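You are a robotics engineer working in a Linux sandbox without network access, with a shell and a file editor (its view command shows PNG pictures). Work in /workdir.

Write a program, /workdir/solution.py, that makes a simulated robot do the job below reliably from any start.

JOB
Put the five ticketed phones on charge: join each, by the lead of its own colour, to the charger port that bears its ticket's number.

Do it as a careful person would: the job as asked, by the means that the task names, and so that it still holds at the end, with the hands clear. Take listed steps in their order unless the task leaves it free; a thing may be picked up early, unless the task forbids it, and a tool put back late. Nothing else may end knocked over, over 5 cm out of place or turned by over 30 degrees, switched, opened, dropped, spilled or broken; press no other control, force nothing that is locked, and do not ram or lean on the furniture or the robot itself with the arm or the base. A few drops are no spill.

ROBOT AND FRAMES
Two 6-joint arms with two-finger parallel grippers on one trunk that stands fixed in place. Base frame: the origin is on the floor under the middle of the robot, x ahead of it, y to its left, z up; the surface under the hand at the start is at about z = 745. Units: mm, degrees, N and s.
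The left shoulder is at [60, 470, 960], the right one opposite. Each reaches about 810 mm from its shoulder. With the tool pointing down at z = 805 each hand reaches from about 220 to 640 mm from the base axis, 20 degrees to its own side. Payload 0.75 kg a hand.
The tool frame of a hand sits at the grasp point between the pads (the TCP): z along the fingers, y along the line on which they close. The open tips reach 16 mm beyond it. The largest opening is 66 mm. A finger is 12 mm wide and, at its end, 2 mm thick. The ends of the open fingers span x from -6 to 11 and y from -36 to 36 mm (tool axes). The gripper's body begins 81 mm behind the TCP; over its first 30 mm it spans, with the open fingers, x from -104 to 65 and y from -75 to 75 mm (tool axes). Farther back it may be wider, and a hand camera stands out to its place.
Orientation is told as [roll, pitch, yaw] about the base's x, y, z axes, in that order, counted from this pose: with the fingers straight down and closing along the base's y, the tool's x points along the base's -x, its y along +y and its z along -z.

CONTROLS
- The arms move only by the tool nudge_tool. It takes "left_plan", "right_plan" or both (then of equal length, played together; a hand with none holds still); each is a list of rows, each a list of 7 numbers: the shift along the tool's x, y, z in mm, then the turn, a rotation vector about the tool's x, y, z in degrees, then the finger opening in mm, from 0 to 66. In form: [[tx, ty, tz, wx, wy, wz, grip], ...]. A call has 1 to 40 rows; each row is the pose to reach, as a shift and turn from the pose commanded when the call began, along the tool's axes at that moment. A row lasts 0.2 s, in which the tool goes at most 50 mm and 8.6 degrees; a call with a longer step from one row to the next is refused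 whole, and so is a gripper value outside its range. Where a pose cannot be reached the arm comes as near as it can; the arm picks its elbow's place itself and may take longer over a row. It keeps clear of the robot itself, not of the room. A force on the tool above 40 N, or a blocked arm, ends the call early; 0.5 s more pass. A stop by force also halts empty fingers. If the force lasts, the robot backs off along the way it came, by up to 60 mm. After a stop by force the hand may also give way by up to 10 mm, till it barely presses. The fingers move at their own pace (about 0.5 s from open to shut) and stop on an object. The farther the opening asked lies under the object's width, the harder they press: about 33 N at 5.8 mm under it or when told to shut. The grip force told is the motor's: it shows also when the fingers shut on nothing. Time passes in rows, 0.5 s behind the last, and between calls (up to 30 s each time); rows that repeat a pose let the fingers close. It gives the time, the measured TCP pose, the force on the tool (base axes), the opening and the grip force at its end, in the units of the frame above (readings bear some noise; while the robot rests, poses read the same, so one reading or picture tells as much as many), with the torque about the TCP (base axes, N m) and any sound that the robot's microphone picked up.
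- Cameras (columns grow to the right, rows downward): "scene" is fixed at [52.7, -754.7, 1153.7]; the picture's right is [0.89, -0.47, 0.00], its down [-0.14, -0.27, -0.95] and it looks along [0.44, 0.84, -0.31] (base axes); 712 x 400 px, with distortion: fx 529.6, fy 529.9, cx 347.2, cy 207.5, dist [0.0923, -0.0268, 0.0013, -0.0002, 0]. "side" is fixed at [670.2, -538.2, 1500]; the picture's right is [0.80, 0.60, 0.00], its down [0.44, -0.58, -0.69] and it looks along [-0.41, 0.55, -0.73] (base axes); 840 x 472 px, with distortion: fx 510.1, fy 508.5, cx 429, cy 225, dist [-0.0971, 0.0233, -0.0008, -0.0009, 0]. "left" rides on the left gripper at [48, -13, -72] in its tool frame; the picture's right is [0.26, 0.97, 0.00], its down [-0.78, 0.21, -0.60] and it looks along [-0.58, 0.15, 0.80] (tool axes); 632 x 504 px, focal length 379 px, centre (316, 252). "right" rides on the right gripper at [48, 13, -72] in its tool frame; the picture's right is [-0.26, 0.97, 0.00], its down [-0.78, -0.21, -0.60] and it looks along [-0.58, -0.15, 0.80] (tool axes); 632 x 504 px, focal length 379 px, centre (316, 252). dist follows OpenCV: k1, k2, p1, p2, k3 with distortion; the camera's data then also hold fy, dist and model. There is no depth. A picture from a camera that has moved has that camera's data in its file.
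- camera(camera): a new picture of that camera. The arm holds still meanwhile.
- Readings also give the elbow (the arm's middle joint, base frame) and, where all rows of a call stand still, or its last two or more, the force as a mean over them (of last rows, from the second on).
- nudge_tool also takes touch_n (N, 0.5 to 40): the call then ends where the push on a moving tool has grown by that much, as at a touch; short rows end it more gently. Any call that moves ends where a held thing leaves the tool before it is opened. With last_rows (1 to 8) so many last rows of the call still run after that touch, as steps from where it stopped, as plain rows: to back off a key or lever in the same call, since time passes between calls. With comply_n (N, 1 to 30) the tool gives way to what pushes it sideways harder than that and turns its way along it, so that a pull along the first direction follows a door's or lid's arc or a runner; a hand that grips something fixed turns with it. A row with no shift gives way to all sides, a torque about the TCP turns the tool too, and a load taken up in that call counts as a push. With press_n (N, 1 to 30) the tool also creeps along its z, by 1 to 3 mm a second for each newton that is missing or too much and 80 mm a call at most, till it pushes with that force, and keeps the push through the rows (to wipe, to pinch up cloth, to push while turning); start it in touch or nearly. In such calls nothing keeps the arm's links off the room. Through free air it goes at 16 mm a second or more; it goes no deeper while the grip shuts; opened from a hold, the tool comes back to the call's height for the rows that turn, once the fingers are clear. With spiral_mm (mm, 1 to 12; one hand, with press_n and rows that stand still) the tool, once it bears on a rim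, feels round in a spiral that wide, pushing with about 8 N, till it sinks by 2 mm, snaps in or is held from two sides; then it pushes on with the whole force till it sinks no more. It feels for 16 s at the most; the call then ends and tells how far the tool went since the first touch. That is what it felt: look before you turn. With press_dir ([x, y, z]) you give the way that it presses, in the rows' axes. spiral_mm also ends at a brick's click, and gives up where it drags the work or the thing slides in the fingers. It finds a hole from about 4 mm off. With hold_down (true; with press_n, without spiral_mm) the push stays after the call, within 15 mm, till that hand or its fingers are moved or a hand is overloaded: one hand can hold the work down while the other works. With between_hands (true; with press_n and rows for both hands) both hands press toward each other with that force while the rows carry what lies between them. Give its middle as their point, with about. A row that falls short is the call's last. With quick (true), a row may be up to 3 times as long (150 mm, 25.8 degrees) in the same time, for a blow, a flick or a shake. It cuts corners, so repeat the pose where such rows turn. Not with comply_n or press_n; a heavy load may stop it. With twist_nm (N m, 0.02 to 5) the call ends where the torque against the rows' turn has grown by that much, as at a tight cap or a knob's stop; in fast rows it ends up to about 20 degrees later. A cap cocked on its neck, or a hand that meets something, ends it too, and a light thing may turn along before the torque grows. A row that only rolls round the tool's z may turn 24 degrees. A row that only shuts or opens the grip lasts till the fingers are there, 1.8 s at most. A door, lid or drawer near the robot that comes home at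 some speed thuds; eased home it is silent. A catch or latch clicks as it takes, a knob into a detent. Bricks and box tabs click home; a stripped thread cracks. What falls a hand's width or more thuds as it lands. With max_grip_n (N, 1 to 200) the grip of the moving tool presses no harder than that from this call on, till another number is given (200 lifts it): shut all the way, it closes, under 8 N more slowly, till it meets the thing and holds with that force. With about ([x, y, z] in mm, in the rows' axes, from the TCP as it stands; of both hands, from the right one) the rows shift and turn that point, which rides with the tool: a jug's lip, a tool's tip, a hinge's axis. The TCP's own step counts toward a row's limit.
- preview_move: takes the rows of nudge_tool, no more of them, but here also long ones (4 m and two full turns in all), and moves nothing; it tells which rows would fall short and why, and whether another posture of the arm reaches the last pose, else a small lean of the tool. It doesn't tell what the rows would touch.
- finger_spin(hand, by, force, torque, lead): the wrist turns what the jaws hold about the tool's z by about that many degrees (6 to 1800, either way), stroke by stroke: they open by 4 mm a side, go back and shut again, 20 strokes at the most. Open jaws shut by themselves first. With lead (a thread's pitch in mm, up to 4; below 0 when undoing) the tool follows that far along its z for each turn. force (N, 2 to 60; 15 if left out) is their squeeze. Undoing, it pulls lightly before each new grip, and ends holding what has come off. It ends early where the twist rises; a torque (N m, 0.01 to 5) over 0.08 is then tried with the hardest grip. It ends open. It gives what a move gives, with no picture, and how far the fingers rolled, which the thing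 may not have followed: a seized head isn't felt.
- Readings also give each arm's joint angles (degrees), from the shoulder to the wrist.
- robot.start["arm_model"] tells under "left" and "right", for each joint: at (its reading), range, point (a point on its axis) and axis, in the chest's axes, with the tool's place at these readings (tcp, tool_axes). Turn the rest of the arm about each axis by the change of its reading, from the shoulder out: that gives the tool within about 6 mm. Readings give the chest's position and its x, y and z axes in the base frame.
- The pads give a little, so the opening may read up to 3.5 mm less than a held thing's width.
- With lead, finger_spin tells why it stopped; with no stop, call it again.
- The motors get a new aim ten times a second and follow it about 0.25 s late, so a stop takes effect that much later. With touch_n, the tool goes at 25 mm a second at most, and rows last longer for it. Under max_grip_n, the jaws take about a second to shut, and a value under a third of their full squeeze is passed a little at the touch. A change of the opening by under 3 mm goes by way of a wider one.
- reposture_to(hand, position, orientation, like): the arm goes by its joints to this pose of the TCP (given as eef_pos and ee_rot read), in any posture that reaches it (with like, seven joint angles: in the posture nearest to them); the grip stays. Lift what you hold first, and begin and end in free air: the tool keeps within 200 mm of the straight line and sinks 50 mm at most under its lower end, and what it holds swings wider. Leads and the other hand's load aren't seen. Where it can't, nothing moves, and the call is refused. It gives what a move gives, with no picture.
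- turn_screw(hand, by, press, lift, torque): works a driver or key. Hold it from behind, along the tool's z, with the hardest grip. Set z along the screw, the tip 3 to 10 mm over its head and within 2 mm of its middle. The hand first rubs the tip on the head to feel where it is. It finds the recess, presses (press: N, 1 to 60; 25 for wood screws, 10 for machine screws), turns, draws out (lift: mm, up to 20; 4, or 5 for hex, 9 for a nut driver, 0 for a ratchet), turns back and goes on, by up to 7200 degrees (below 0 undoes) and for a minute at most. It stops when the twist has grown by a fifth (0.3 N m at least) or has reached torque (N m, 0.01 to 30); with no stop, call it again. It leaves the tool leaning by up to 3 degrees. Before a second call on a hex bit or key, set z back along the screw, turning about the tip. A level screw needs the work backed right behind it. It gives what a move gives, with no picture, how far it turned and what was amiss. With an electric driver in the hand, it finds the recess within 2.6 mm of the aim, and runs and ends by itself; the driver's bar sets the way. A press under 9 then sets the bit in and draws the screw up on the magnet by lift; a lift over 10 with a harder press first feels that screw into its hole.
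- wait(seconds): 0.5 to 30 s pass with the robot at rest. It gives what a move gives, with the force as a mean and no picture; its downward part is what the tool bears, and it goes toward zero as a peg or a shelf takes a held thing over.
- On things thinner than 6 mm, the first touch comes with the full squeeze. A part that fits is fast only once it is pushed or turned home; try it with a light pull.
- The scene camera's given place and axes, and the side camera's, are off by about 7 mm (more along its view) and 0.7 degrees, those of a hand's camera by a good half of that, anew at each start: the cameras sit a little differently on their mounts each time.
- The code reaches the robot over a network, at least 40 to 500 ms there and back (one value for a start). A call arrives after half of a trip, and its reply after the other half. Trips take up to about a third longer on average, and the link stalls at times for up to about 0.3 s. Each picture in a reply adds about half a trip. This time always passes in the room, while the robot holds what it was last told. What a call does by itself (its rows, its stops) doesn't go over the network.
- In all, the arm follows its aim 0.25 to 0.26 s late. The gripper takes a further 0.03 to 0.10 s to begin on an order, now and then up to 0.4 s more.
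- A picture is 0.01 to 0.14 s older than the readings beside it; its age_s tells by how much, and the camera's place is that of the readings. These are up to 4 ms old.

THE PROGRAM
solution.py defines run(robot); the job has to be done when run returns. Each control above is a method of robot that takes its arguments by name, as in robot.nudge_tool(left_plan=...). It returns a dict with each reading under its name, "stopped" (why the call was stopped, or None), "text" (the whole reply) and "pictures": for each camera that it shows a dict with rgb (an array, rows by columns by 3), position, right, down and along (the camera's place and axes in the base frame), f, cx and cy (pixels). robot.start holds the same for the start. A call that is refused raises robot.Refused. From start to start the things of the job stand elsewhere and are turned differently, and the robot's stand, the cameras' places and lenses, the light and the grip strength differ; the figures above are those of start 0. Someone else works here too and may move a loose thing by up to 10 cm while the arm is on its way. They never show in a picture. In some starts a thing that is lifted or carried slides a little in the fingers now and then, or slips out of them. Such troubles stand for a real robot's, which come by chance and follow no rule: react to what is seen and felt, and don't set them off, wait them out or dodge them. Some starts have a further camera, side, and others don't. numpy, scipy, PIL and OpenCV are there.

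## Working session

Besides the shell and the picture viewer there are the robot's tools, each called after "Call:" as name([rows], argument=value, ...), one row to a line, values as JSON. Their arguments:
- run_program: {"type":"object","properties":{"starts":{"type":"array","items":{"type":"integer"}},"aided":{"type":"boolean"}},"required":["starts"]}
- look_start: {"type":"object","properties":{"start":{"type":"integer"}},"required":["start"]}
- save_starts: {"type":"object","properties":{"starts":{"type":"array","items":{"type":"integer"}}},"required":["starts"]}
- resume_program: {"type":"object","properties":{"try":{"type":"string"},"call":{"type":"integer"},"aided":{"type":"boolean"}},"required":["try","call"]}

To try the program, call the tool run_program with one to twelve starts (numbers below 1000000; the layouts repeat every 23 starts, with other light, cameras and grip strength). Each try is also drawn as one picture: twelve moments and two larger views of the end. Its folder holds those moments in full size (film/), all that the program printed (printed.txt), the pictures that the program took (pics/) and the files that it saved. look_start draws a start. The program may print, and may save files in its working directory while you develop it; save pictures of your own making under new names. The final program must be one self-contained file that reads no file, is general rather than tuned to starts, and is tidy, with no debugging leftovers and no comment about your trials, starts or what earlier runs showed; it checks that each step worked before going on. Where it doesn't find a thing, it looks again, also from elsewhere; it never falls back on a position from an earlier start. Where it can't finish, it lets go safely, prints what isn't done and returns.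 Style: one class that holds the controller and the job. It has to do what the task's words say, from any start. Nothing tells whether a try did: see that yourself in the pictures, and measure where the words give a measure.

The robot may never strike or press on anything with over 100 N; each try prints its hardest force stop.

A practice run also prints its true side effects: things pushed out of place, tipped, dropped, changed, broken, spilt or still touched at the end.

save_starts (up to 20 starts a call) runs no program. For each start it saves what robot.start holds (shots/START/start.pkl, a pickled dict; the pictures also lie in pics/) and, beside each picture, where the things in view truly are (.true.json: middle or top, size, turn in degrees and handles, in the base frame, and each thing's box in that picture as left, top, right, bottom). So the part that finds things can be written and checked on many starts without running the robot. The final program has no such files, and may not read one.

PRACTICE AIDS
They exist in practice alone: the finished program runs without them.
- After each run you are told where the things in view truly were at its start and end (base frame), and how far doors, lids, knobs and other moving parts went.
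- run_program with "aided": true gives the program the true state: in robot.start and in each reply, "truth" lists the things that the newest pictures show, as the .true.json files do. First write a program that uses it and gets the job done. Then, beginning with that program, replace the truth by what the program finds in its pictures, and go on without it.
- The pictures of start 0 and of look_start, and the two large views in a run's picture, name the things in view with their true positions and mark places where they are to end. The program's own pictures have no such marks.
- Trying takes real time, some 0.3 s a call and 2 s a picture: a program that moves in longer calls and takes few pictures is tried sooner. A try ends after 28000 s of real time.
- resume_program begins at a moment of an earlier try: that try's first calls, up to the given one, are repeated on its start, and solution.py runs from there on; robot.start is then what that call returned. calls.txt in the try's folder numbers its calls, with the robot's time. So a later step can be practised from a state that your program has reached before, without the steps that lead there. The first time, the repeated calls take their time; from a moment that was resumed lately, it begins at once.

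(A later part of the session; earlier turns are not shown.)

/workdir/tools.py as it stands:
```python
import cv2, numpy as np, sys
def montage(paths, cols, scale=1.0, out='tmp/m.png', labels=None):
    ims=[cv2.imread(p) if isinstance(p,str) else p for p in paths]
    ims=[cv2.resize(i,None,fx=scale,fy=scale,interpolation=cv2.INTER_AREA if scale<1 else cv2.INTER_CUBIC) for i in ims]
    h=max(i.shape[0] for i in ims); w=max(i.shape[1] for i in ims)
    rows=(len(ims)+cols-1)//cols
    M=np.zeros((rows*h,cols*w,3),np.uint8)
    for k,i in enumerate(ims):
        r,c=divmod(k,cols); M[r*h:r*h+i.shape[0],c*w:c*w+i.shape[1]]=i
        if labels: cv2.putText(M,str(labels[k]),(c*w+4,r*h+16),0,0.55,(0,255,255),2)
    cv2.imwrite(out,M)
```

View /workdir/tmp/m1.png

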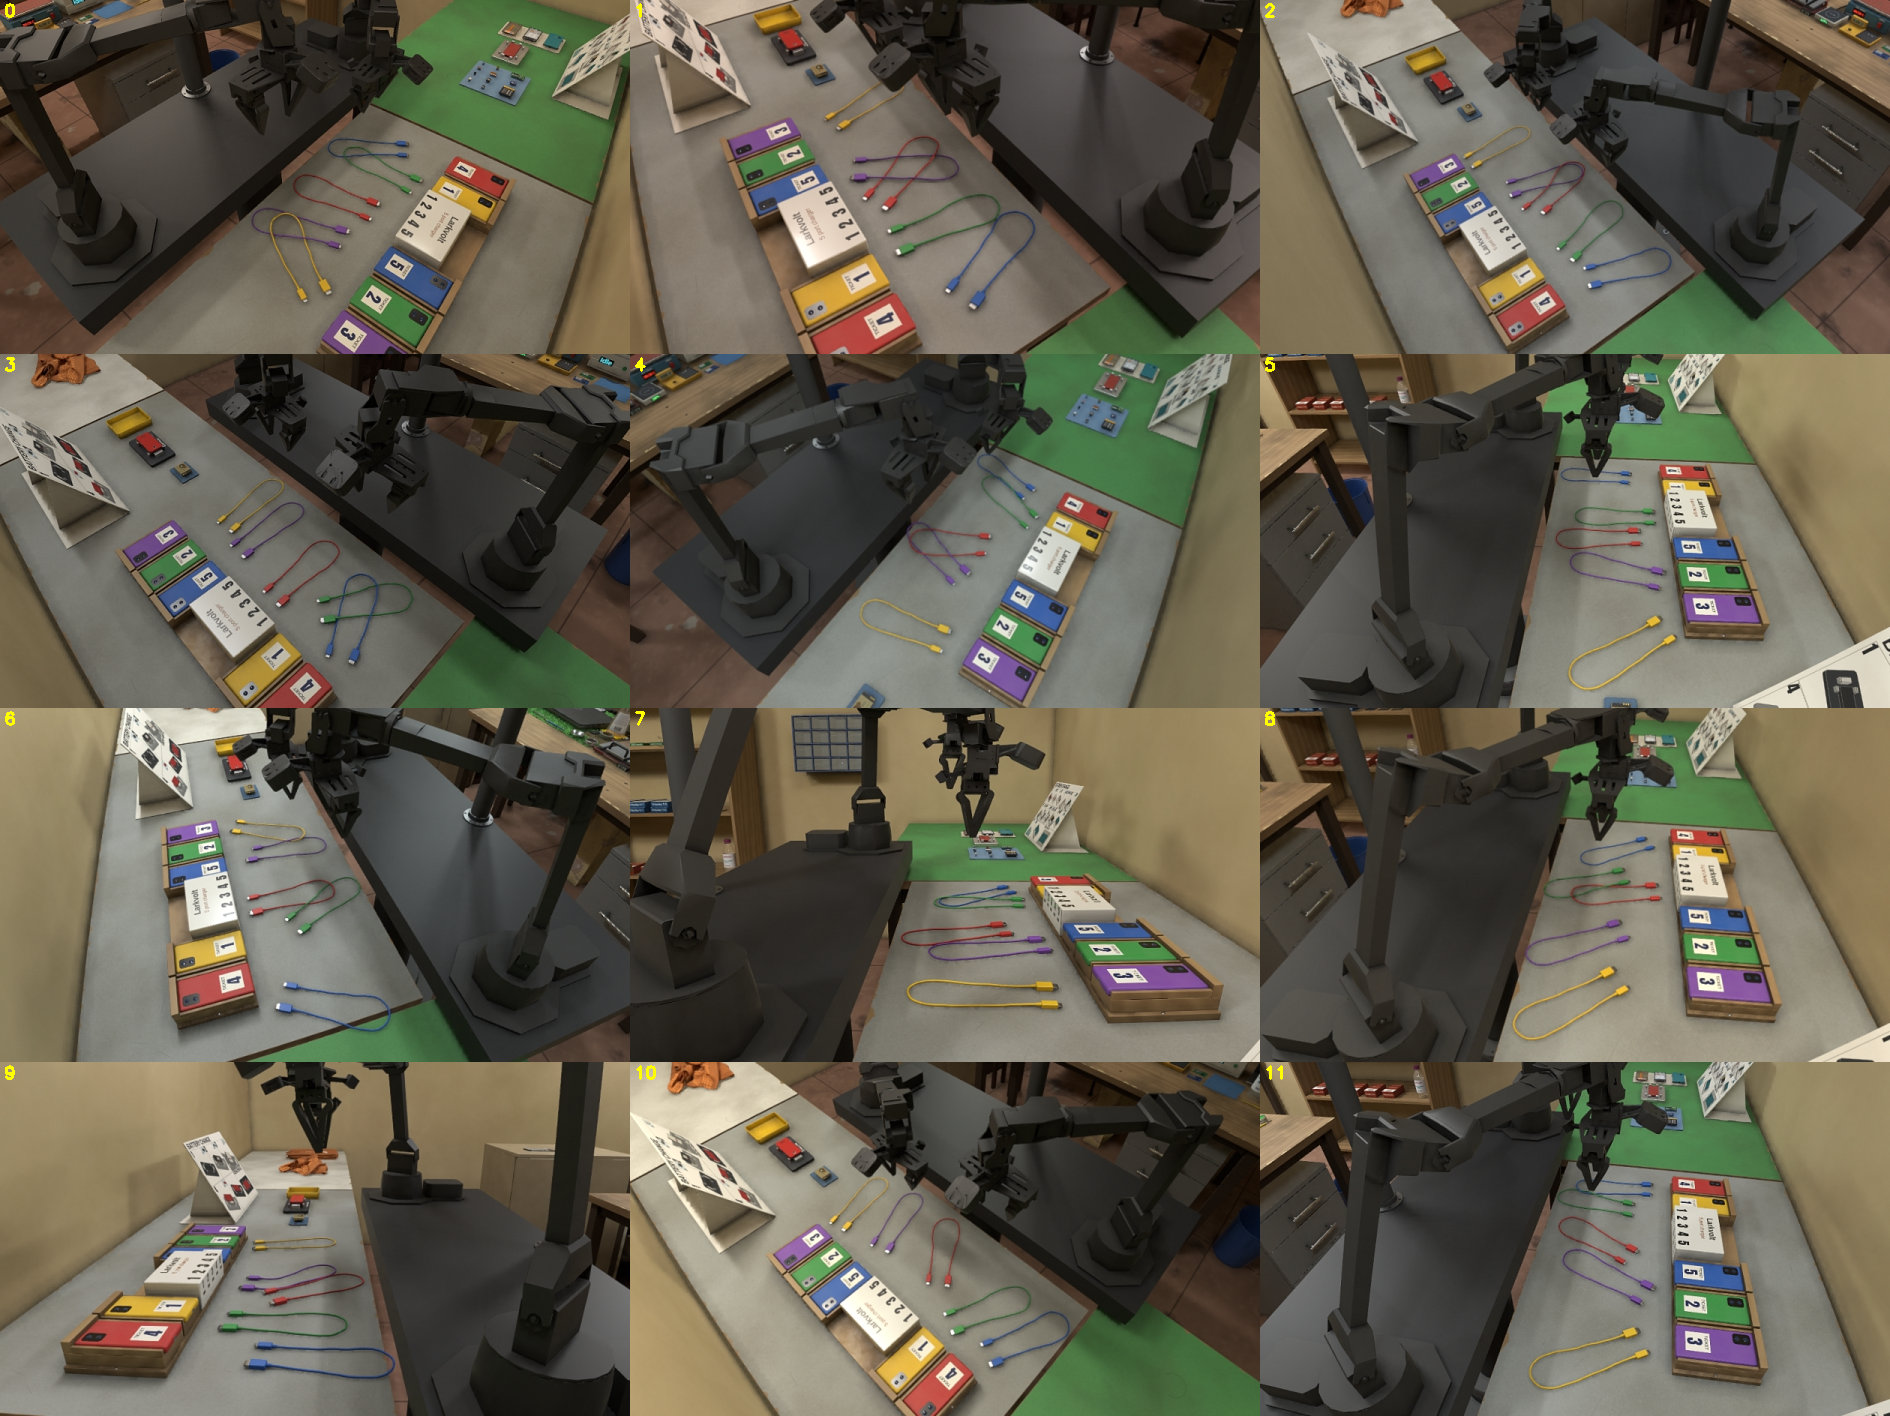

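View /workdir/tmp/m2.png

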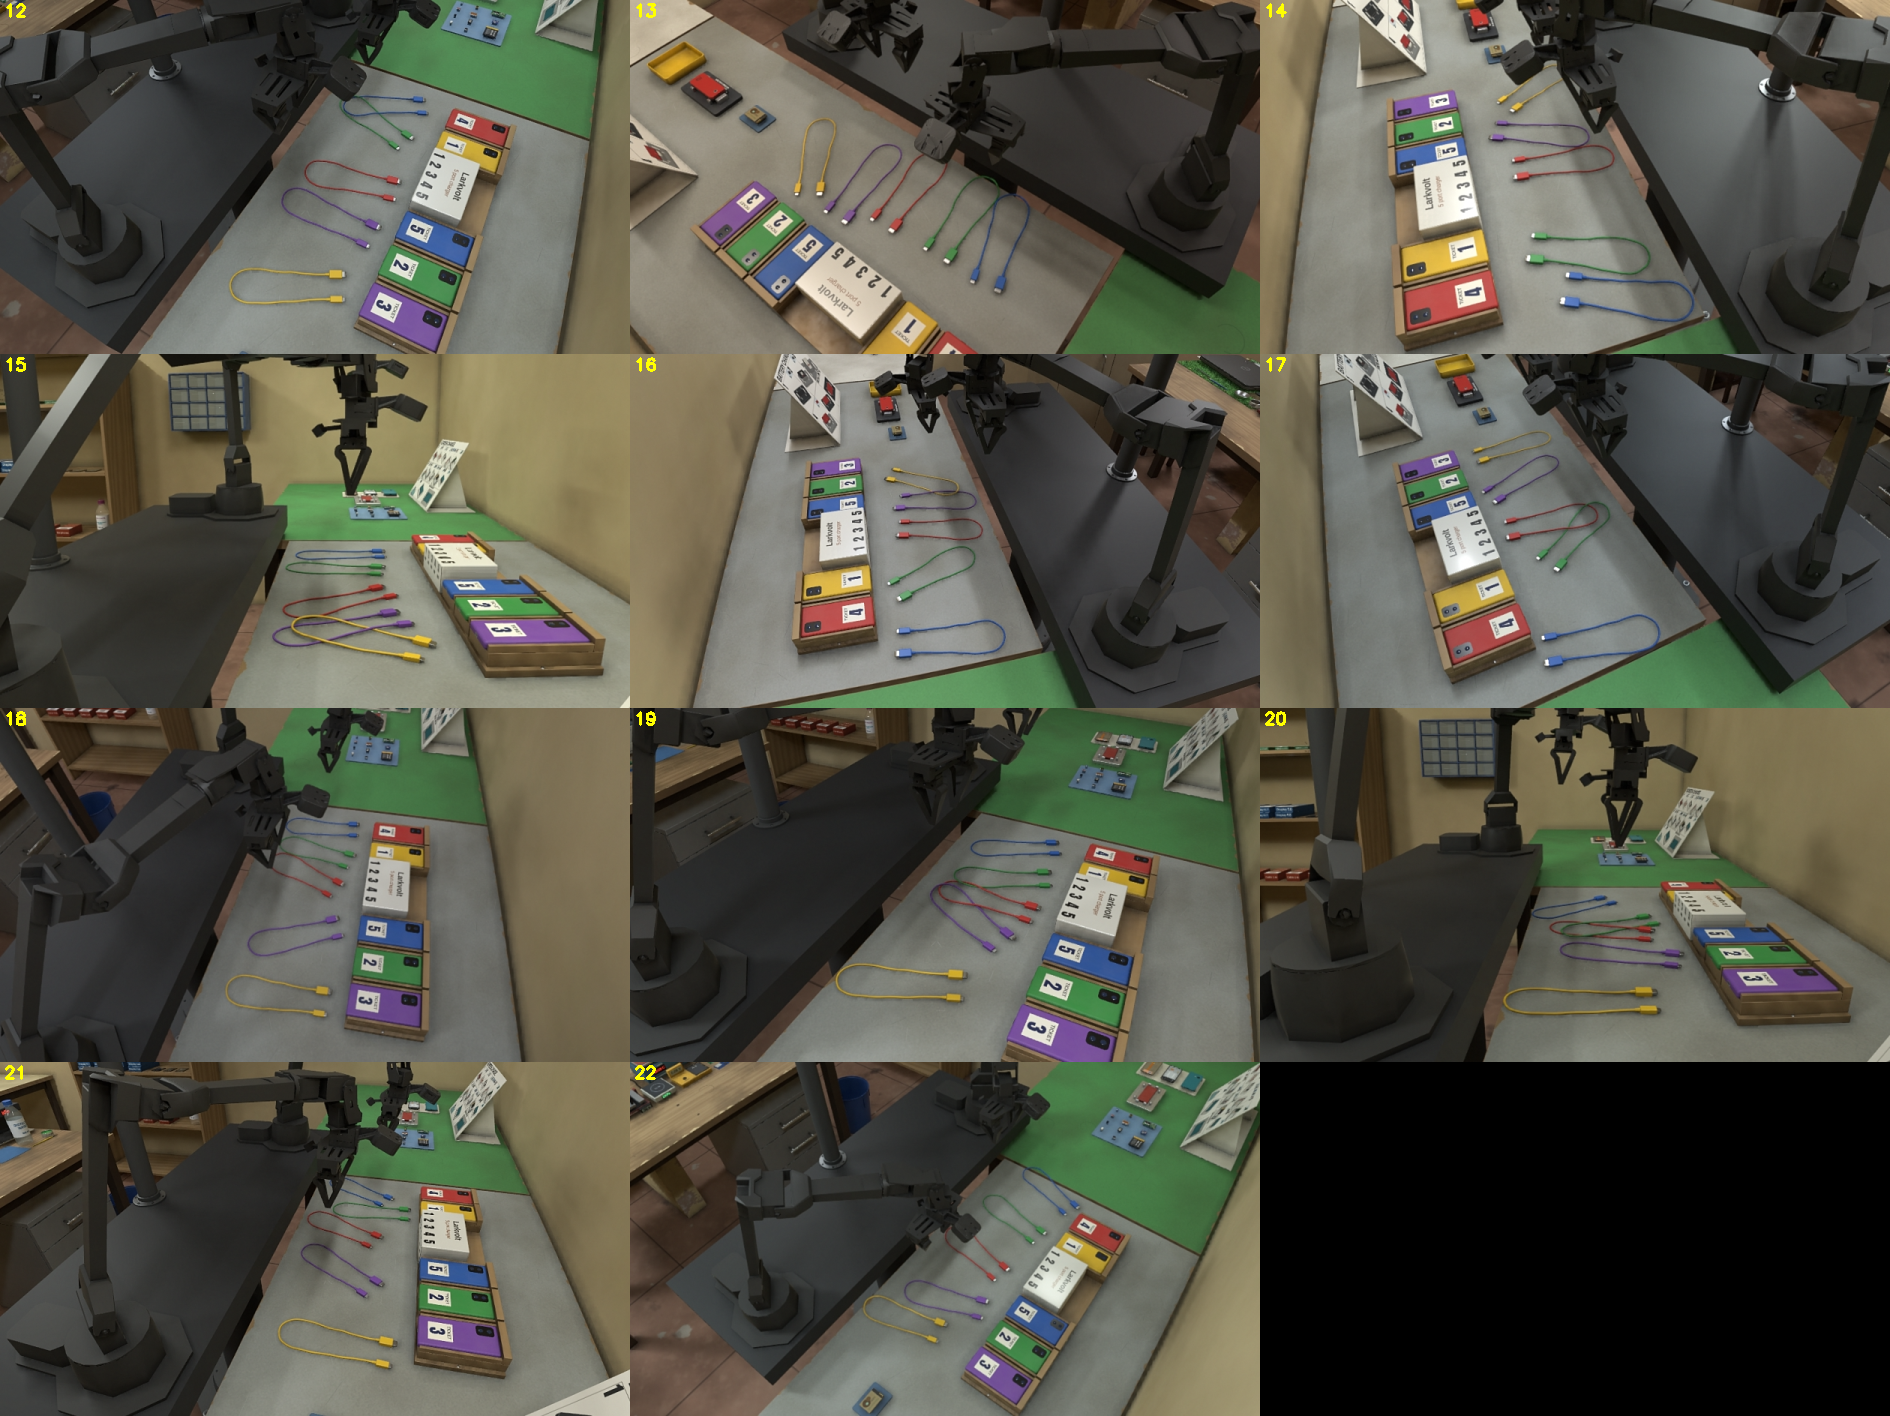

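View /workdir/tmp/m3.png

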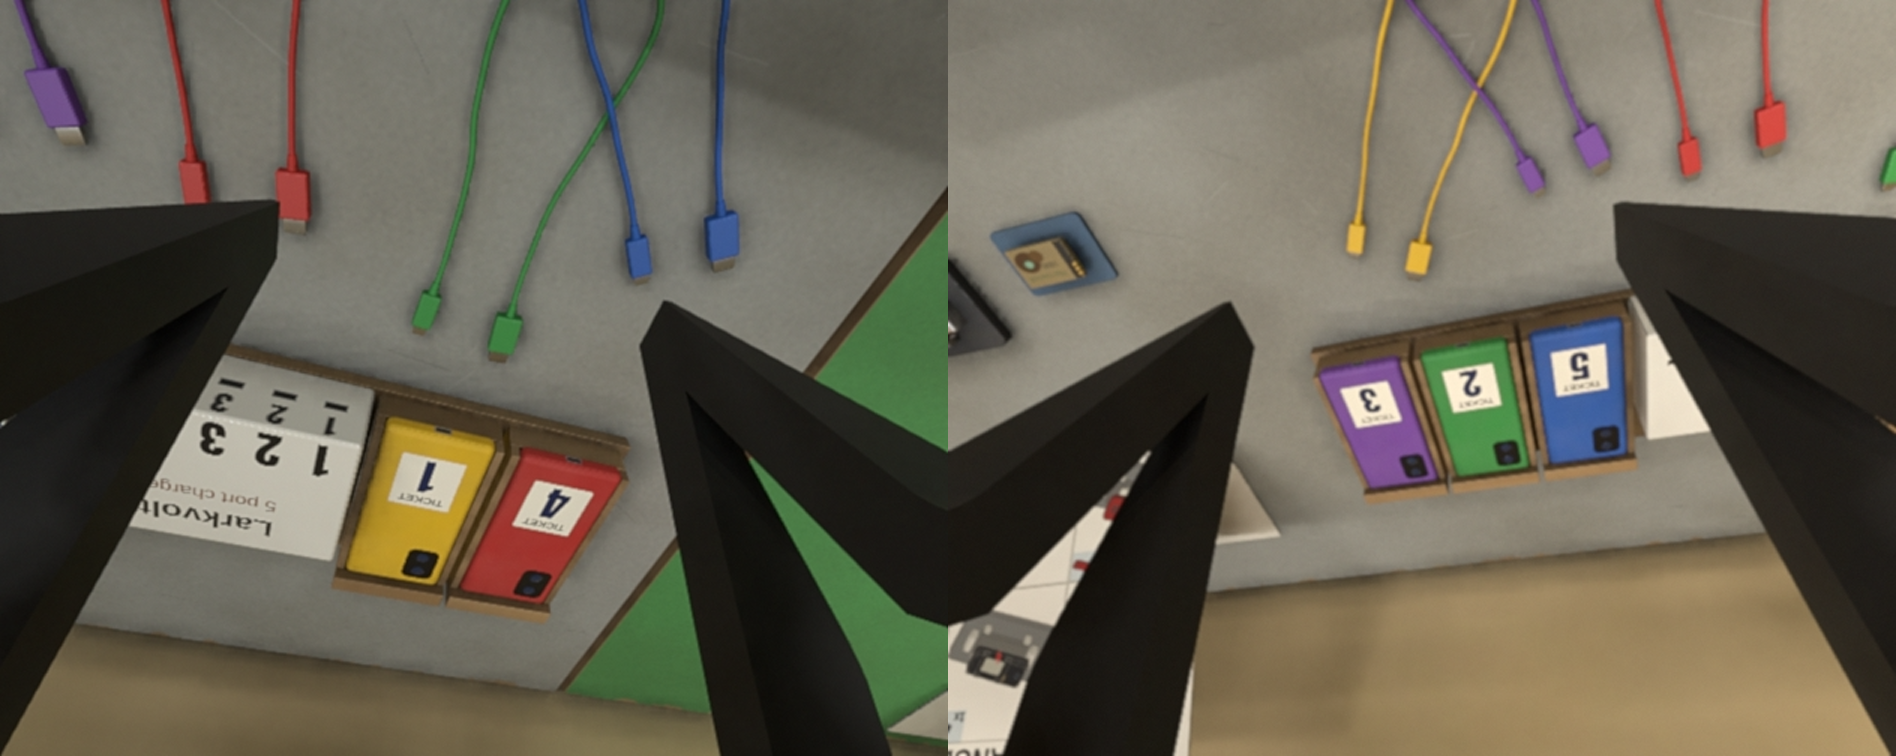

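```bash
cd /workdir; python3 -c "
import json,glob,pickle
names=set()
for i in range(23):
    T={}
    for c in ['side','scene','left','right']:
        try:
            for t in json.load(open(f'shots/{i}/pics/000_{c}.true.json'))['things']: T[t['name']]=t
        except Exception as e: print(e)
    names|=set(T)
    d=pickle.load(open(f'shots/{i}/start.pkl','rb'))
    print(i,'L',d['left_eef_pos'],'R',d['right_eef_pos'], list(d['pictures']), d['chest position'])
    print('   ',[(n,t['centre'],t.get('yaw')) for n,t in T.items() if 'plug' not in n and 'lead' not in n])
    print('   ',' '.join('%s%s(%d,%d,%d|%d,%d)'%(n[0].upper(),n.split()[1][0],*t['centre'],t['yaw']+90,t['tilt']) for n,t in T.items() if 'plug' in n))
print(names)
"
```

```text
0 L [340.6, 92.9, 987.5] R [303.4, -181.3, 1095.5] ['scene', 'right', 'left', 'side'] [0.2, 0.0, 960.1]
    [('yellow phone', [600.0, 135.0, 785.0], -90.0)]
    Lr(420,20,749|10,90) Sr(428,-31,749|10,90) Ly(461,-238,749|-26,90) Sy(433,-282,749|-24,90) Lb(371,258,749|33,90) Sb(396,218,749|34,90) Lg(469,158,749|4,90) Sg(466,106,749|-4,90) Lp(406,-96,749|19,90) Sp(415,-140,749|19,88)
1 L [357.1, 217.1, 1044.6] R [346.2, -60.7, 986.5] ['scene', 'right', 'left', 'side'] [-0.0, -0.1, 960.1]
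    [('blue phone', [600.0, -25.0, 785.0], -90.0)]
    Lr(438,86,749|26,90) Sr(462,40,749|29,90) Ly(422,-191,749|17,90) Sy(437,-241,749|17,90) Lb(409,358,749|23,90) Sb(429,310,749|23,90) Lg(464,200,749|-6,90) Sg(456,148,749|-7,90) Lp(461,-15,750|-32,87) Sp(436,-64,749|-28,90)
2 L [317.3, 156.6, 1052.0] R [331.0, -121.8, 1029.9] ['scene', 'right', 'left', 'side'] [-0.1, -0.1, 960.0]
    [('blue phone', [600.0, -75.0, 785.0], -90.0)]
    Lr(400,25,749|13,90) Sr(440,-19,749|10,90) Ly(483,-245,749|5,90) Sy(488,-297,749|5,90) Lb(427,292,749|-21,90) Sb(408,243,749|-21,90) Lg(419,198,749|13,90) Sg(430,148,749|13,90) Lp(443,-75,749|-11,90) Sp(429,-125,749|-17,90)
3 L [334.1, 253.0, 1110.7] R [284.8, -40.8, 1040.7] ['scene', 'right', 'left', 'side'] [-0.1, 0.1, 960.2]
    [('blue phone', [600.0, -25.0, 785.0], -90.0)]
    Lr(461,129,749|3,90) Sr(464,77,749|3,90) Ly(410,-132,749|9,90) Sy(419,-183,749|9,90) Lb(439,340,749|20,90) Sb(468,293,749|29,90) Lg(417,237,750|-35,88) Sg(389,193,749|-30,88) Lp(437,-39,749|3,90) Sp(439,-91,749|3,90)
4 L [332.7, 120.1, 987.7] R [307.3, -175.1, 1079.3] ['scene', 'right', 'left', 'side'] [-0.0, -0.0, 960.2]
    [('yellow phone', [600.0, 135.0, 785.0], -90.0)]
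    Lr(390,10,749|26,90) Sr(409,-47,749|36,90) Ly(444,-285,749|11,90) Sy(453,-336,749|11,90) Lb(422,253,749|-14,90) Sb(409,203,749|-21,90) Lg(475,159,749|-25,90) Sg(468,107,749|-17,90) Lp(400,-118,750|-15,88) Sp(383,-165,749|-16,90)
5 L [362.9, 207.0, 1049.0] R [330.8, -123.2, 1051.1] ['scene', 'right', 'left', 'side'] [0.1, -0.1, 960.0]
    [('yellow phone', [600.0, 185.0, 785.0], -90.0)]
    Lr(435,26,749|4,90) Sr(438,-26,749|4,90) Ly(466,-267,749|34,90) Sy(495,-310,749|34,90) Lb(421,313,749|-5,90) Sb(416,261,749|-5,90) Lg(481,114,749|1,90) Sg(481,62,749|1,90) Lp(487,-121,749|-15,90) Sp(474,-172,749|-15,90)
6 L [311.1, 169.1, 1069.0] R [339.2, -95.0, 987.4] ['scene', 'right', 'left', 'side'] [0.0, -0.0, 960.1]
    [('blue phone', [600.0, -75.0, 785.0], -90.0)]
    Lr(479,75,749|1,90) Sr(477,23,749|0,90) Ly(476,-267,749|-31,90) Sy(453,-313,749|-31,90) Lb(477,343,749|-30,90) Sb(451,299,749|-30,90) Lg(379,164,749|26,90) Sg(401,116,749|27,88) Lp(452,-121,749|-5,90) Sp(428,-168,749|-3,90)
7 L [311.9, 168.1, 1049.8] R [339.2, -93.6, 987.5] ['scene', 'right', 'left', 'side'] [0.0, -0.1, 960.0]
    [('blue phone', [600.0, -75.0, 785.0], -90.0)]
    Lr(413,55,749|13,90) Sr(424,5,749|13,90) Ly(460,-210,749|-4,90) Sy(456,-262,749|-4,90) Lb(458,342,749|31,90) Sb(475,293,749|28,90) Lg(483,233,749|-3,90) Sg(478,181,749|-4,90) Lp(480,-24,749|8,90) Sp(487,-75,749|8,90)
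8 L [354.7, 221.8, 1039.3] R [341.8, -85.9, 1019.7] ['scene', 'right', 'left', 'side'] [0.1, 0.1, 959.9]
    [('blue phone', [600.0, -75.0, 785.0], -90.0)]
    Lr(468,78,749|10,90) Sr(477,27,749|10,90) Ly(373,-218,749|37,90) Sy(405,-260,749|37,90) Lb(442,306,749|30,90) Sb(468,260,749|30,90) Lg(378,134,749|23,90) Sg(396,84,749|25,87) Lp(378,-75,749|27,90) Sp(401,-121,749|27,90)
9 L [298.5, 190.9, 1081.7] R [324.6, -138.5, 1053.7] ['scene', 'right', 'left', 'side'] [-0.1, -0.0, 960.1]
    [('green phone', [600.0, -165.0, 785.0], -90.0)]
    Lr(387,82,749|29,90) Sr(412,37,749|29,90) Ly(479,-218,749|12,90) Sy(489,-269,749|12,90) Lb(397,289,749|-4,90) Sb(392,237,749|-4,90) Lg(465,185,749|-1,90) Sg(464,133,749|-1,90) Lp(463,23,749|-4,90) Sp(460,-29,749|-4,90)
10 L [326.3, 262.4, 1073.9] R [350.5, 5.4, 985.1] ['scene', 'right', 'left', 'side'] [0.2, 0.0, 960.0]
    [('blue phone', [600.0, 25.0, 785.0], -90.0)]
    Lr(385,192,749|37,90) Sr(416,150,749|37,90) Ly(465,-151,749|14,90) Sy(477,-201,749|14,90) Lb(462,424,749|-24,90) Sb(440,377,749|-24,90) Lg(467,304,749|-25,90) Sg(445,257,749|-25,90) Lp(424,-1,749|20,90) Sp(442,-50,749|20,90)
11 L [264.9, 118.8, 1067.4] R [341.3, -85.1, 1031.7] ['scene', 'right', 'left', 'side'] [0.1, -0.0, 960.1]
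    [('blue phone', [600.0, -75.0, 785.0], -90.0)]
    Lr(430,21,749|-30,90) Sr(404,-24,749|-30,90) Ly(443,-224,749|29,90) Sy(468,-270,749|29,90) Lb(457,316,749|5,90) Sb(458,264,749|5,90) Lg(407,210,749|-11,90) Sg(409,159,749|-10,90) Lp(473,-93,749|-26,90) Sp(450,-140,749|-26,90)
12 L [336.5, 108.0, 1008.2] R [307.5, -175.3, 1060.5] ['scene', 'right', 'left', 'side'] [-0.1, -0.1, 959.9]
    [('yellow phone', [600.0, 135.0, 785.0], -90.0)]
    Lr(466,0,749|10,90) Sr(476,-51,749|10,90) Ly(451,-272,749|27,90) Sy(474,-319,749|27,90) Lb(428,294,749|20,90) Sb(454,249,749|23,90) Lg(446,151,749|-20,90) Sg(427,103,749|-20,90) Lp(471,-134,749|-2,90) Sp(469,-186,749|-2,90)
13 L [325.4, 138.1, 1026.4] R [277.6, -77.8, 1063.8] ['scene', 'right', 'left', 'side'] [0.0, -0.1, 959.9]
    [('yellow phone', [600.0, 185.0, 785.0], -90.0)]
    Lr(410,10,749|6,90) Sr(415,-41,749|6,90) Ly(441,-186,749|39,90) Sy(474,-227,749|39,90) Lb(385,260,749|17,90) Sb(399,210,749|17,90) Lg(394,145,749|6,90) Sg(399,93,749|6,90) Lp(456,-84,749|8,90) Sp(463,-135,749|8,90)
14 L [321.4, 148.4, 1022.8] R [334.3, -110.2, 987.9] ['scene', 'right', 'left', 'side'] [-0.0, 0.2, 960.1]
    [('blue phone', [600.0, -75.0, 785.0], -90.0)]
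    Lr(424,9,749|-6,90) Sr(418,-43,749|-6,90) Ly(386,-221,749|34,90) Sy(415,-264,749|34,90) Lb(407,320,749|-25,90) Sb(384,273,749|-25,90) Lg(444,218,749|-23,90) Sg(424,170,749|-23,90) Lp(453,-129,749|-23,90) Sp(433,-177,749|-23,90)
15 L [375.8, 370.0, 1097.3] R [350.1, -30.6, 986.2] ['scene', 'right', 'left', 'side'] [-0.1, 0.1, 960.0]
    [('green phone', [600.0, -65.0, 785.0], -90.0)]
    Lr(410,127,749|29,90) Sr(433,81,749|25,90) Ly(462,-110,749|-31,90) Sy(437,-157,749|-21,90) Lb(439,397,749|1,90) Sb(439,345,749|1,90) Lg(425,265,749|-8,90) Sg(417,214,749|-8,90) Lp(422,2,749|19,90) Sp(443,-44,749|15,88)
16 L [262.8, 123.6, 1081.3] R [330.7, -121.8, 988.1] ['scene', 'right', 'left', 'side'] [0.1, -0.0, 959.9]
    [('green phone', [600.0, -165.0, 785.0], -90.0)]
    Lr(436,34,749|-12,90) Sr(425,-17,749|-12,90) Ly(444,-212,749|-28,90) Sy(420,-259,749|-31,90) Lb(477,366,749|-8,90) Sb(470,314,749|-8,90) Lg(457,227,749|22,90) Sg(476,179,749|22,90) Lp(431,-76,749|-7,90) Sp(408,-127,749|-3,90)
17 L [321.3, 149.3, 1047.3] R [329.3, -126.7, 1019.0] ['scene', 'right', 'left', 'side'] [0.1, 0.1, 960.1]
    [('green phone', [600.0, -165.0, 785.0], -90.0)]
    Lr(473,42,749|-10,90) Sr(462,-9,749|-8,90) Ly(458,-261,749|2,90) Sy(460,-313,749|2,90) Lb(507,363,749|-14,90) Sb(494,313,749|-14,90) Lg(406,166,749|32,90) Sg(431,121,749|25,90) Lp(464,-90,749|20,90) Sp(482,-140,749|20,90)
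18 L [399.2, 316.5, 1014.5] R [348.0, -47.3, 1026.0] ['scene', 'right', 'left', 'side'] [0.0, 0.1, 959.9]
    [('red phone', [600.0, 325.0, 785.0], -90.0)]
    Lr(452,137,749|-26,90) Sr(429,90,749|-26,90) Ly(470,-181,749|2,90) Sy(472,-233,749|2,90) Lb(462,388,749|7,90) Sb(467,336,749|7,90) Lg(469,251,749|-12,90) Sg(457,200,749|-14,90) Lp(456,13,749|25,90) Sp(478,-35,749|25,90)
19 L [354.0, 222.6, 1068.3] R [335.1, -108.5, 1040.6] ['scene', 'right', 'left', 'side'] [0.2, 0.1, 959.8]
    [('blue phone', [600.0, -75.0, 785.0], -90.0)]
    Lr(459,65,749|1,90) Sr(458,18,749|-3,90) Ly(394,-179,749|21,90) Sy(413,-227,749|21,90) Lb(426,340,749|24,90) Sb(448,293,749|24,90) Lg(445,200,749|27,90) Sg(463,150,749|24,90) Lp(440,-39,749|-27,90) Sp(420,-89,749|-21,90)
20 L [268.1, 111.3, 1067.8] R [368.9, -195.2, 988.6] ['scene', 'right', 'left', 'side'] [-0.0, -0.0, 960.0]
    [('green phone', [600.0, -215.0, 785.0], -90.0)]
    Lr(452,5,750|-15,88) Sr(443,-47,749|-12,90) Ly(411,-265,749|-1,90) Sy(409,-317,749|-1,90) Lb(363,243,749|33,90) Sb(391,200,749|33,90) Lg(459,92,749|22,90) Sg(475,43,749|19,90) Lp(486,-119,749|-15,90) Sp(473,-169,749|-15,90)
21 L [408.4, 209.3, 988.4] R [331.1, -121.5, 988.0] ['scene', 'right', 'left', 'side'] [0.1, 0.0, 960.0]
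    [('yellow phone', [600.0, 185.0, 785.0], -90.0)]
    Lr(416,79,749|-25,90) Sr(395,32,749|-25,90) Ly(474,-267,749|-3,90) Sy(471,-319,749|-3,90) Lb(431,289,749|-31,90) Sb(405,245,749|-31,90) Lg(484,230,749|3,90) Sg(487,178,749|3,90) Lp(435,-100,749|-32,90) Sp(407,-144,749|-32,90)
22 L [310.1, 172.5, 1102.3] R [324.9, -137.8, 988.6] ['scene', 'right', 'left', 'side'] [-0.0, -0.0, 960.0]
    [('green phone', [600.0, -165.0, 785.0], -90.0)]
    Lr(436,33,749|-12,90) Sr(425,-17,749|-12,90) Ly(396,-214,749|14,90) Sy(408,-265,749|14,90) Lb(491,365,749|-21,90) Sb(473,317,749|-21,90) Lg(456,210,749|-11,90) Sg(446,159,749|-11,90) Lp(446,-93,749|19,90) Sp(463,-142,749|19,90)
{'purple lead', 'small green plug', 'yellow phone', 'yellow lead', 'red phone', 'blue lead', 'blue phone', 'green lead', 'large blue plug', 'large yellow plug', 'large purple plug', 'large red plug', 'green phone', 'large green plug', 'small blue plug', 'small purple plug', 'red lead', 'small yellow plug', 'small red plug'}
```

Call:
look_start(start=7)

```text
time: 0.0
left_eef_pos: [311.9, 168.1, 1049.8]
left_ee_rot: [0.9, 0.6, -0.1]
left_wrist_force: [-0.4, -0.6, 0.0]
left_torque: [-0.02, 0.01, -0.01]
left_gripper_width: 66.0
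left_grip_force: 0.0
left_joint angles: [50.2, 7.3, 0.0, 82.8, -0.1, 91.1, 50.1]
left_elbow: [121.0, 395.3, 1251.8]
right_eef_pos: [339.2, -93.6, 987.5]
right_ee_rot: [-1.0, 0.8, 0.4]
right_wrist_force: [0.7, -0.5, -0.7]
right_torque: [-0.02, -0.01, 0.02]
right_gripper_width: 66.0
right_grip_force: 0.0
right_joint angles: [53.4, 23.4, 0.0, 71.2, 0.1, 86.6, 52.9]
right_elbow: [165.6, -330.5, 1209.8]
chest position: [0.0, -0.1, 960.0]
chest axes: [[1.0, 0.0, 0.0], [0.0, 1.0, 0.0], [0.0, 0.0, 1.0]]
pictures: runs/003_start7/pics/000_scene.png, runs/003_start7/pics/000_right.png, runs/003_start7/pics/000_left.png, runs/003_start7/pics/000_side.png
```

```bash
cd /workdir; python3 -c "
from tools import *
a=cv2.imread('shots/7/pics/000_side.png')[190:440,500:820]
b=cv2.imread('shots/15/pics/000_side.png')[200:450,520:840]
c=cv2.imread('shots/7/pics/000_right.png')[200:450,170:490]
d=cv2.imread('shots/21/pics/000_left.png')[130:380,170:490]
montage([a,b,c,d],2,2.6,'tmp/m3.png')
"; ls runs/*
```

```text
pics
```

View /workdir/tmp/m3.png

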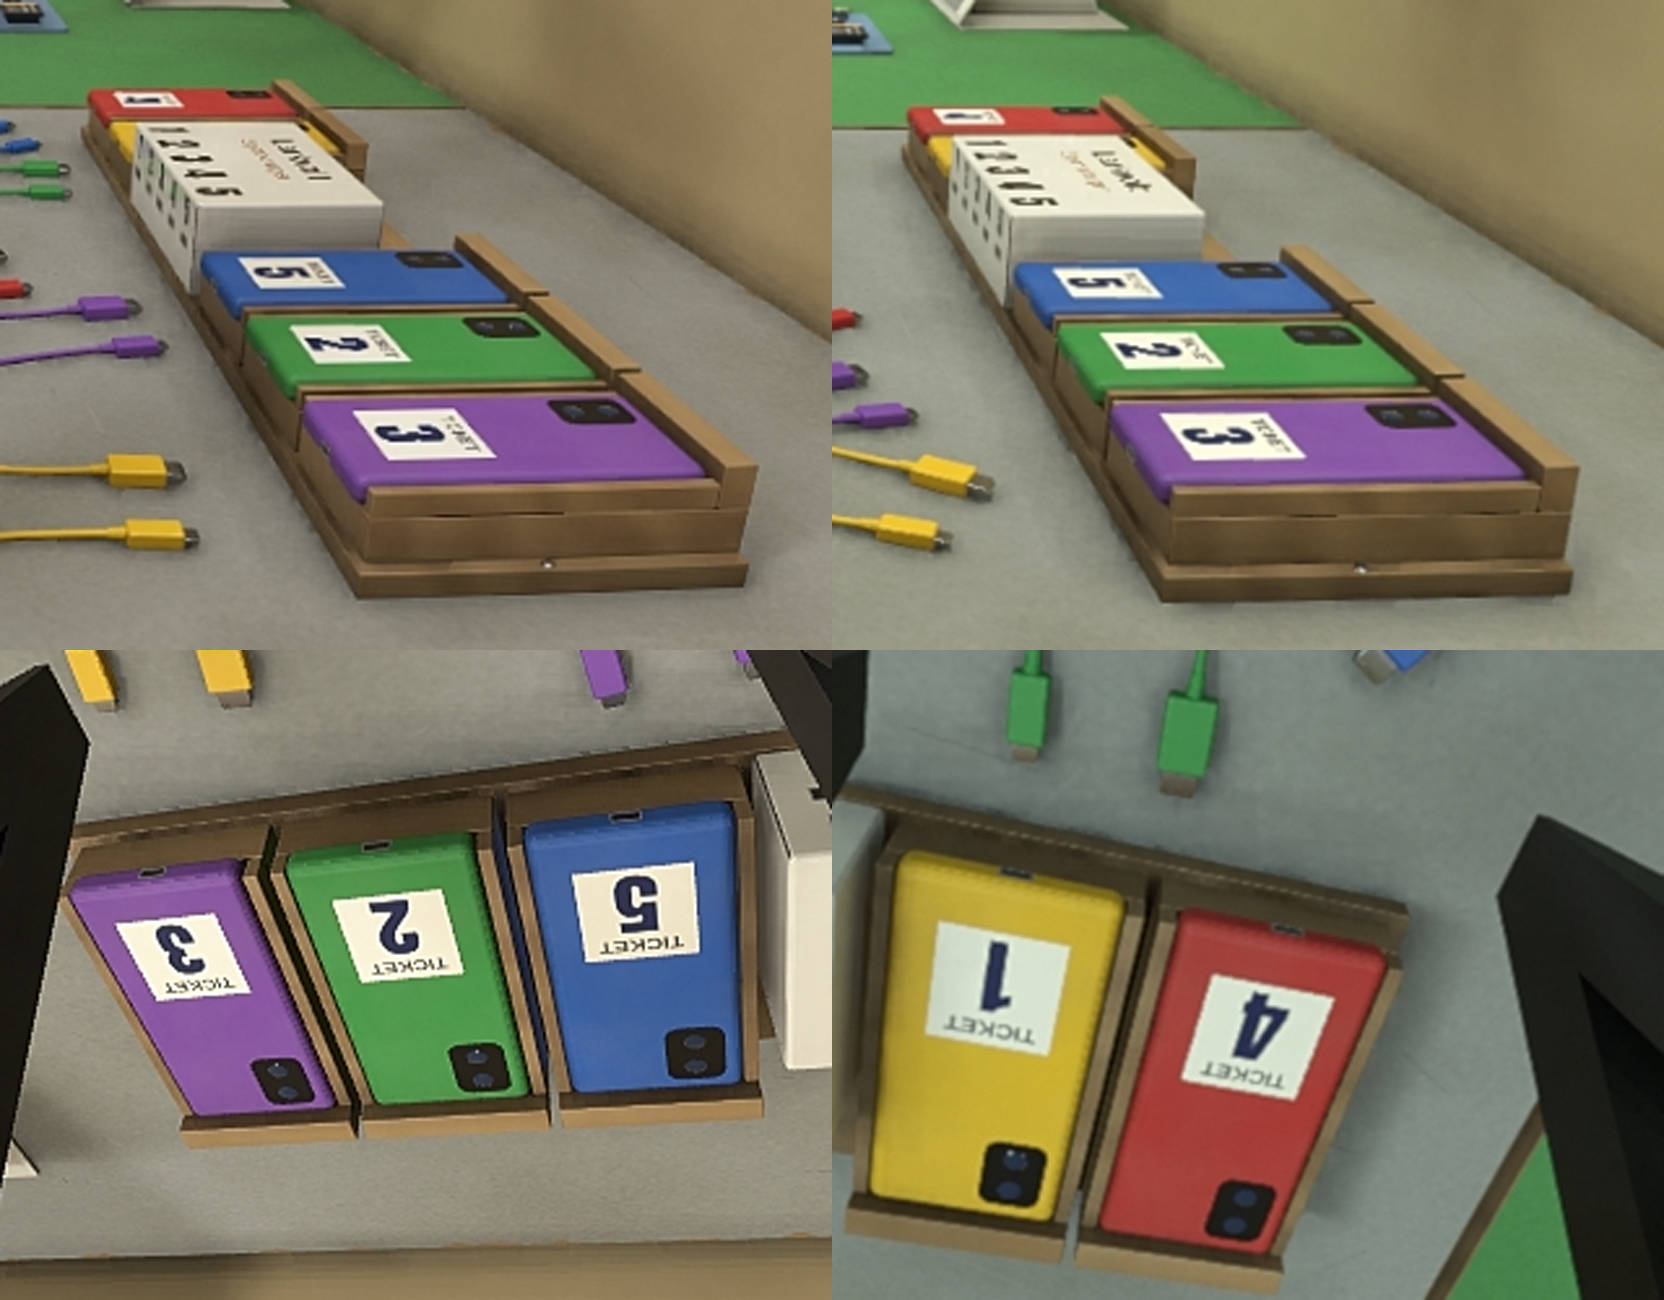

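```bash
cd /workdir; cat > base.py <<'EOF'
import numpy as np, cv2, json, pickle
from scipy.spatial.transform import Rotation as Rot
R0=np.diag([-1.,1.,-1.])
def rpy(r): return Rot.from_euler('xyz',r,degrees=True).as_matrix()@R0
def to_rpy(R): return Rot.from_matrix(R@R0).as_euler('xyz',degrees=True)
class Base:
    def __init__(s,robot):
        s.r=robot; s.last=robot.start; s.log=[]
        s.cmd={h:[np.array(s.last[h+'_eef_pos'],float),rpy(s.last[h+'_ee_rot'])] for h in ('left','right')}
        s.grip={h:66. for h in ('left','right')}
    def rec(s,tag,rep):
        s.last=rep
        s.log.append((tag,{k:v for k,v in rep.items() if k!='pictures'},{h:[a.copy() for a in s.cmd[h]] for h in s.cmd}))
        pickle.dump(s.log,open('log.pkl','wb'))
    def pos(s,h): return np.array(s.last[h+'_eef_pos'])
    def rot(s,h): return rpy(s.last[h+'_ee_rot'])
    def go(s,h,p,R=None,grip=None,step=40.,hold=0,tag='',**kw):
        p0,R0_=s.cmd[h]; p=np.array(p,float)
        if R is None: R=R0_
        if grip is not None: s.grip[h]=float(grip)
        d=R0_.T@(p-p0); w=Rot.from_matrix(R0_.T@R).as_rotvec(degrees=True)
        n=int(max(1,np.ceil(np.linalg.norm(d)/step),np.ceil(np.linalg.norm(w)/7)))
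        rows=[[*(d*k/n),*(w*k/n),s.grip[h]] for k in range(1,n+1)]
        rows+=[rows[-1]]*hold
        rep=s.r.nudge_tool(**{h+'_plan':[[float(x) for x in r] for r in rows]},**kw)
        s.cmd[h]=[p,R]
        s.rec(tag,rep)
        print(tag,h,'t',rep['time'],'cmd',p.round(1),to_rpy(R).round(1),'err',(s.pos(h)-p).round(1),(to_rpy(s.rot(h))-to_rpy(R)).round(1),'F',rep[h+'_wrist_force'],'w',rep[h+'_gripper_width'],rep['stopped'],list(rep['pictures']))
        return rep
EOF
cat base.py > solution.py; cat >> solution.py <<'EOF'
def run(robot):
    b=Base(robot)
    print([m for m in dir(robot) if not m.startswith('_')])
    rep=b.go('left',[380,100,900],rpy([0,-30,0]))
    print(rep['text']); print(rep.keys())
    rep=robot.camera(camera='left'); print(rep['text']); print(rep.keys())
    print(rep.get('truth'))
    b.go('left',[430,30,830]); robot.camera(camera='left')
    b.go('left',[470,30,800]); robot.camera(camera='left')
    b.go('left',[490,135,800]); robot.camera(camera='left')
    b.go('left',[490,135,800],grip=12); robot.camera(camera='left')
    robot.camera(camera='scene');robot.camera(camera='side')
    rep=robot.preview_move(left_plan=[[0,-300,0,0,0,0,12]]); print(rep['text'])
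EOF
```

```text
(no output)
```

Call:
run_program(starts=[0], aided=true)

```text
start 0: the program ran to its end; ended at 10 s after 13 calls; force stops 0; side effects: none; picture: runs/004_start0/film.png
truly, at the start (base frame, mm): red lead middle [299.0, -27.0, 747.0]; large red plug middle [420.0, 20.0, 749.0], turned -80.0 degrees; small red plug middle [428.0, -31.0, 749.0], turned -80.0 degrees; yellow lead middle [336.0, -199.0, 749.0]; large yellow plug middle [461.0, -238.0, 749.0], turned -116.0 degrees; small yellow plug middle [433.0, -282.0, 749.0], turned -114.0 degrees; blue lead middle [279.0, 167.0, 748.0]; large blue plug middle [371.0, 258.0, 749.0], turned -57.0 degrees; small blue plug middle [396.0, 218.0, 749.0], turned -56.0 degrees; green lead middle [341.0, 134.0, 748.0]; large green plug middle [469.0, 158.0, 749.0], turned -86.0 degrees; small green plug middle [466.0, 106.0, 749.0], turned -94.0 degrees; purple lead middle [292.0, -162.0, 748.0]; large purple plug middle [406.0, -96.0, 749.0], turned -71.0 degrees; small purple plug middle [415.0, -140.0, 749.0], turned -71.0 degrees; yellow phone middle [600.0, 135.0, 785.0], turned -90.0 degrees
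truly, at the end (base frame, mm): red lead middle [299.0, -27.0, 747.0]; large red plug middle [420.0, 20.0, 749.0], turned -80.0 degrees; small red plug middle [428.0, -31.0, 749.0], turned -80.0 degrees; yellow lead middle [336.0, -199.0, 749.0]; large yellow plug middle [461.0, -238.0, 749.0], turned -116.0 degrees; small yellow plug middle [433.0, -282.0, 749.0], turned -114.0 degrees; blue lead middle [279.0, 167.0, 748.0]; large blue plug middle [371.0, 258.0, 749.0], turned -57.0 degrees; small blue plug middle [396.0, 218.0, 749.0], turned -56.0 degrees; green lead middle [341.0, 134.0, 748.0]; large green plug middle [469.0, 158.0, 749.0], turned -86.0 degrees; small green plug middle [466.0, 106.0, 749.0], turned -94.0 degrees; purple lead middle [292.0, -162.0, 748.0]; large purple plug middle [406.0, -96.0, 749.0], turned -71.0 degrees; small purple plug middle [415.0, -140.0, 749.0], turned -71.0 degrees; yellow phone middle [600.0, 135.0, 785.0], turned -90.0 degrees
 yellow plug', 'centre': [461.0, -238.0, 749.0], 'size': [17.0, 9.0, 35.0], 'yaw': -116.0, 'tilt': 90, 'foot_top_z': [745.0, 754.0]}, {'name': 'small yellow plug', 'centre': [433.0, -282.0, 749.0], 'size': [12.0, 8.0, 30.0], 'yaw': -114.0, 'tilt': 90, 'foot_top_z': [745.0, 753.0]}, {'name': 'blue lead', 'centre': [279.0, 167.0, 748.0], 'corners': [[378.0, 206.0, 749.0], [352.0, 246.0, 749.0], [201.0, 144.0, 747.0], [232.0, 101.0, 747.0]], 'top_z': 750.0}, {'name': 'large blue plug', 'centre': [371.0, 258.0, 749.0], 'size': [17.0, 9.0, 35.0], 'yaw': -57.0, 'tilt': 90, 'foot_top_z': [745.0, 754.0]}, {'name': 'small blue plug', 'centre': [396.0, 218.0, 749.0], 'size': [12.0, 8.0, 30.0], 'yaw': -56.0, 'tilt': 90, 'foot_top_z': [745.0, 753.0]}, {'name': 'green lead', 'centre': [341.0, 134.0, 748.0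], 'corners': [[446.0, 156.0, 750.0], [264.0, 161.0, 748.0], [258.0, 119.0, 750.0], [445.0, 107.0, 749.0]], 'top_z': 751.0}, {'name': 'large green plug', 'centre': [469.0, 158.0, 749.0], 'size': [17.0, 9.0, 35.0], 'yaw': -86.0, 'tilt': 90, 'foot_top_z': [745.0, 754.0]}, {'name': 'small green plug', 'centre': [466.0, 106.0, 749.0], 'size': [12.0, 8.0, 30.0], 'yaw': -94.0, 'tilt': 90, 'foot_top_z': [745.0, 753.0]}, {'name': 'purple lead', 'centre': [292.0, -162.0, 748.0], 'corners': [[395.0, -147.0, 750.0], [384.0, -104.0, 749.0], [207.0, -169.0, 747.0], [226.0, -214.0, 747.0]], 'top_z': 750.0}, {'name': 'large purple plug', 'centre': [406.0, -96.0, 749.0], 'size': [17.0, 9.0, 35.0], 'yaw': -71.0, 'tilt': 90, 'foot_top_z': [745.0, 754.0]}, {'name': 'small purple plug', 'centre': [415.0, -140.0, 749.0], 'size': [12.0, 8.0, 30.0], 'yaw': -71.0, 'tilt': 88, 'foot_top_z': [745.0, 754.0]}, {'name': 'yellow phone', 'centre': [600.0, 135.0, 785.0], 'size': [72.0, 150.0, 14.0], 'yaw': -90.0, 'tilt': 0, 'foot_top_z': [778.0, 792.0]}]
 left t 3.4 cmd [430.  30. 830.] [  0. -30.   0.] err [-3.6  0.2 -0.6] [-0.1  0.  -0. ] F [-1.8, 2.8, -0.4] w 66.0 None []
 left t 5.0 cmd [470.  30. 800.] [  0. -30.   0.] err [-1.2  2.4  0.5] [-0.   0.2  0.3] F [-2.3, 2.6, 0.9] w 66.0 None []
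 left t 6.7 cmd [490. 135. 800.] [  0. -30.   0.] err [-1.2 -1.5 -5.2] [0.2 0.8 0.5] F [1.1, -2.3, -2.1] w 66.0 None []
 left t 8.5 cmd [490. 135. 800.] [  0. -30.   0.] err [-1.7 -1.2 -5. ] [ 0.4  0.9 -0.1] F [1.7, -1.7, -1.4] w 11.6 None []
left hand would fall short: row 1 (row 1: joint 2 at its end (1 is at the shoulder); short by 133.0 mm and 0.0 degrees; no clear posture reaches the last pose from here)
```

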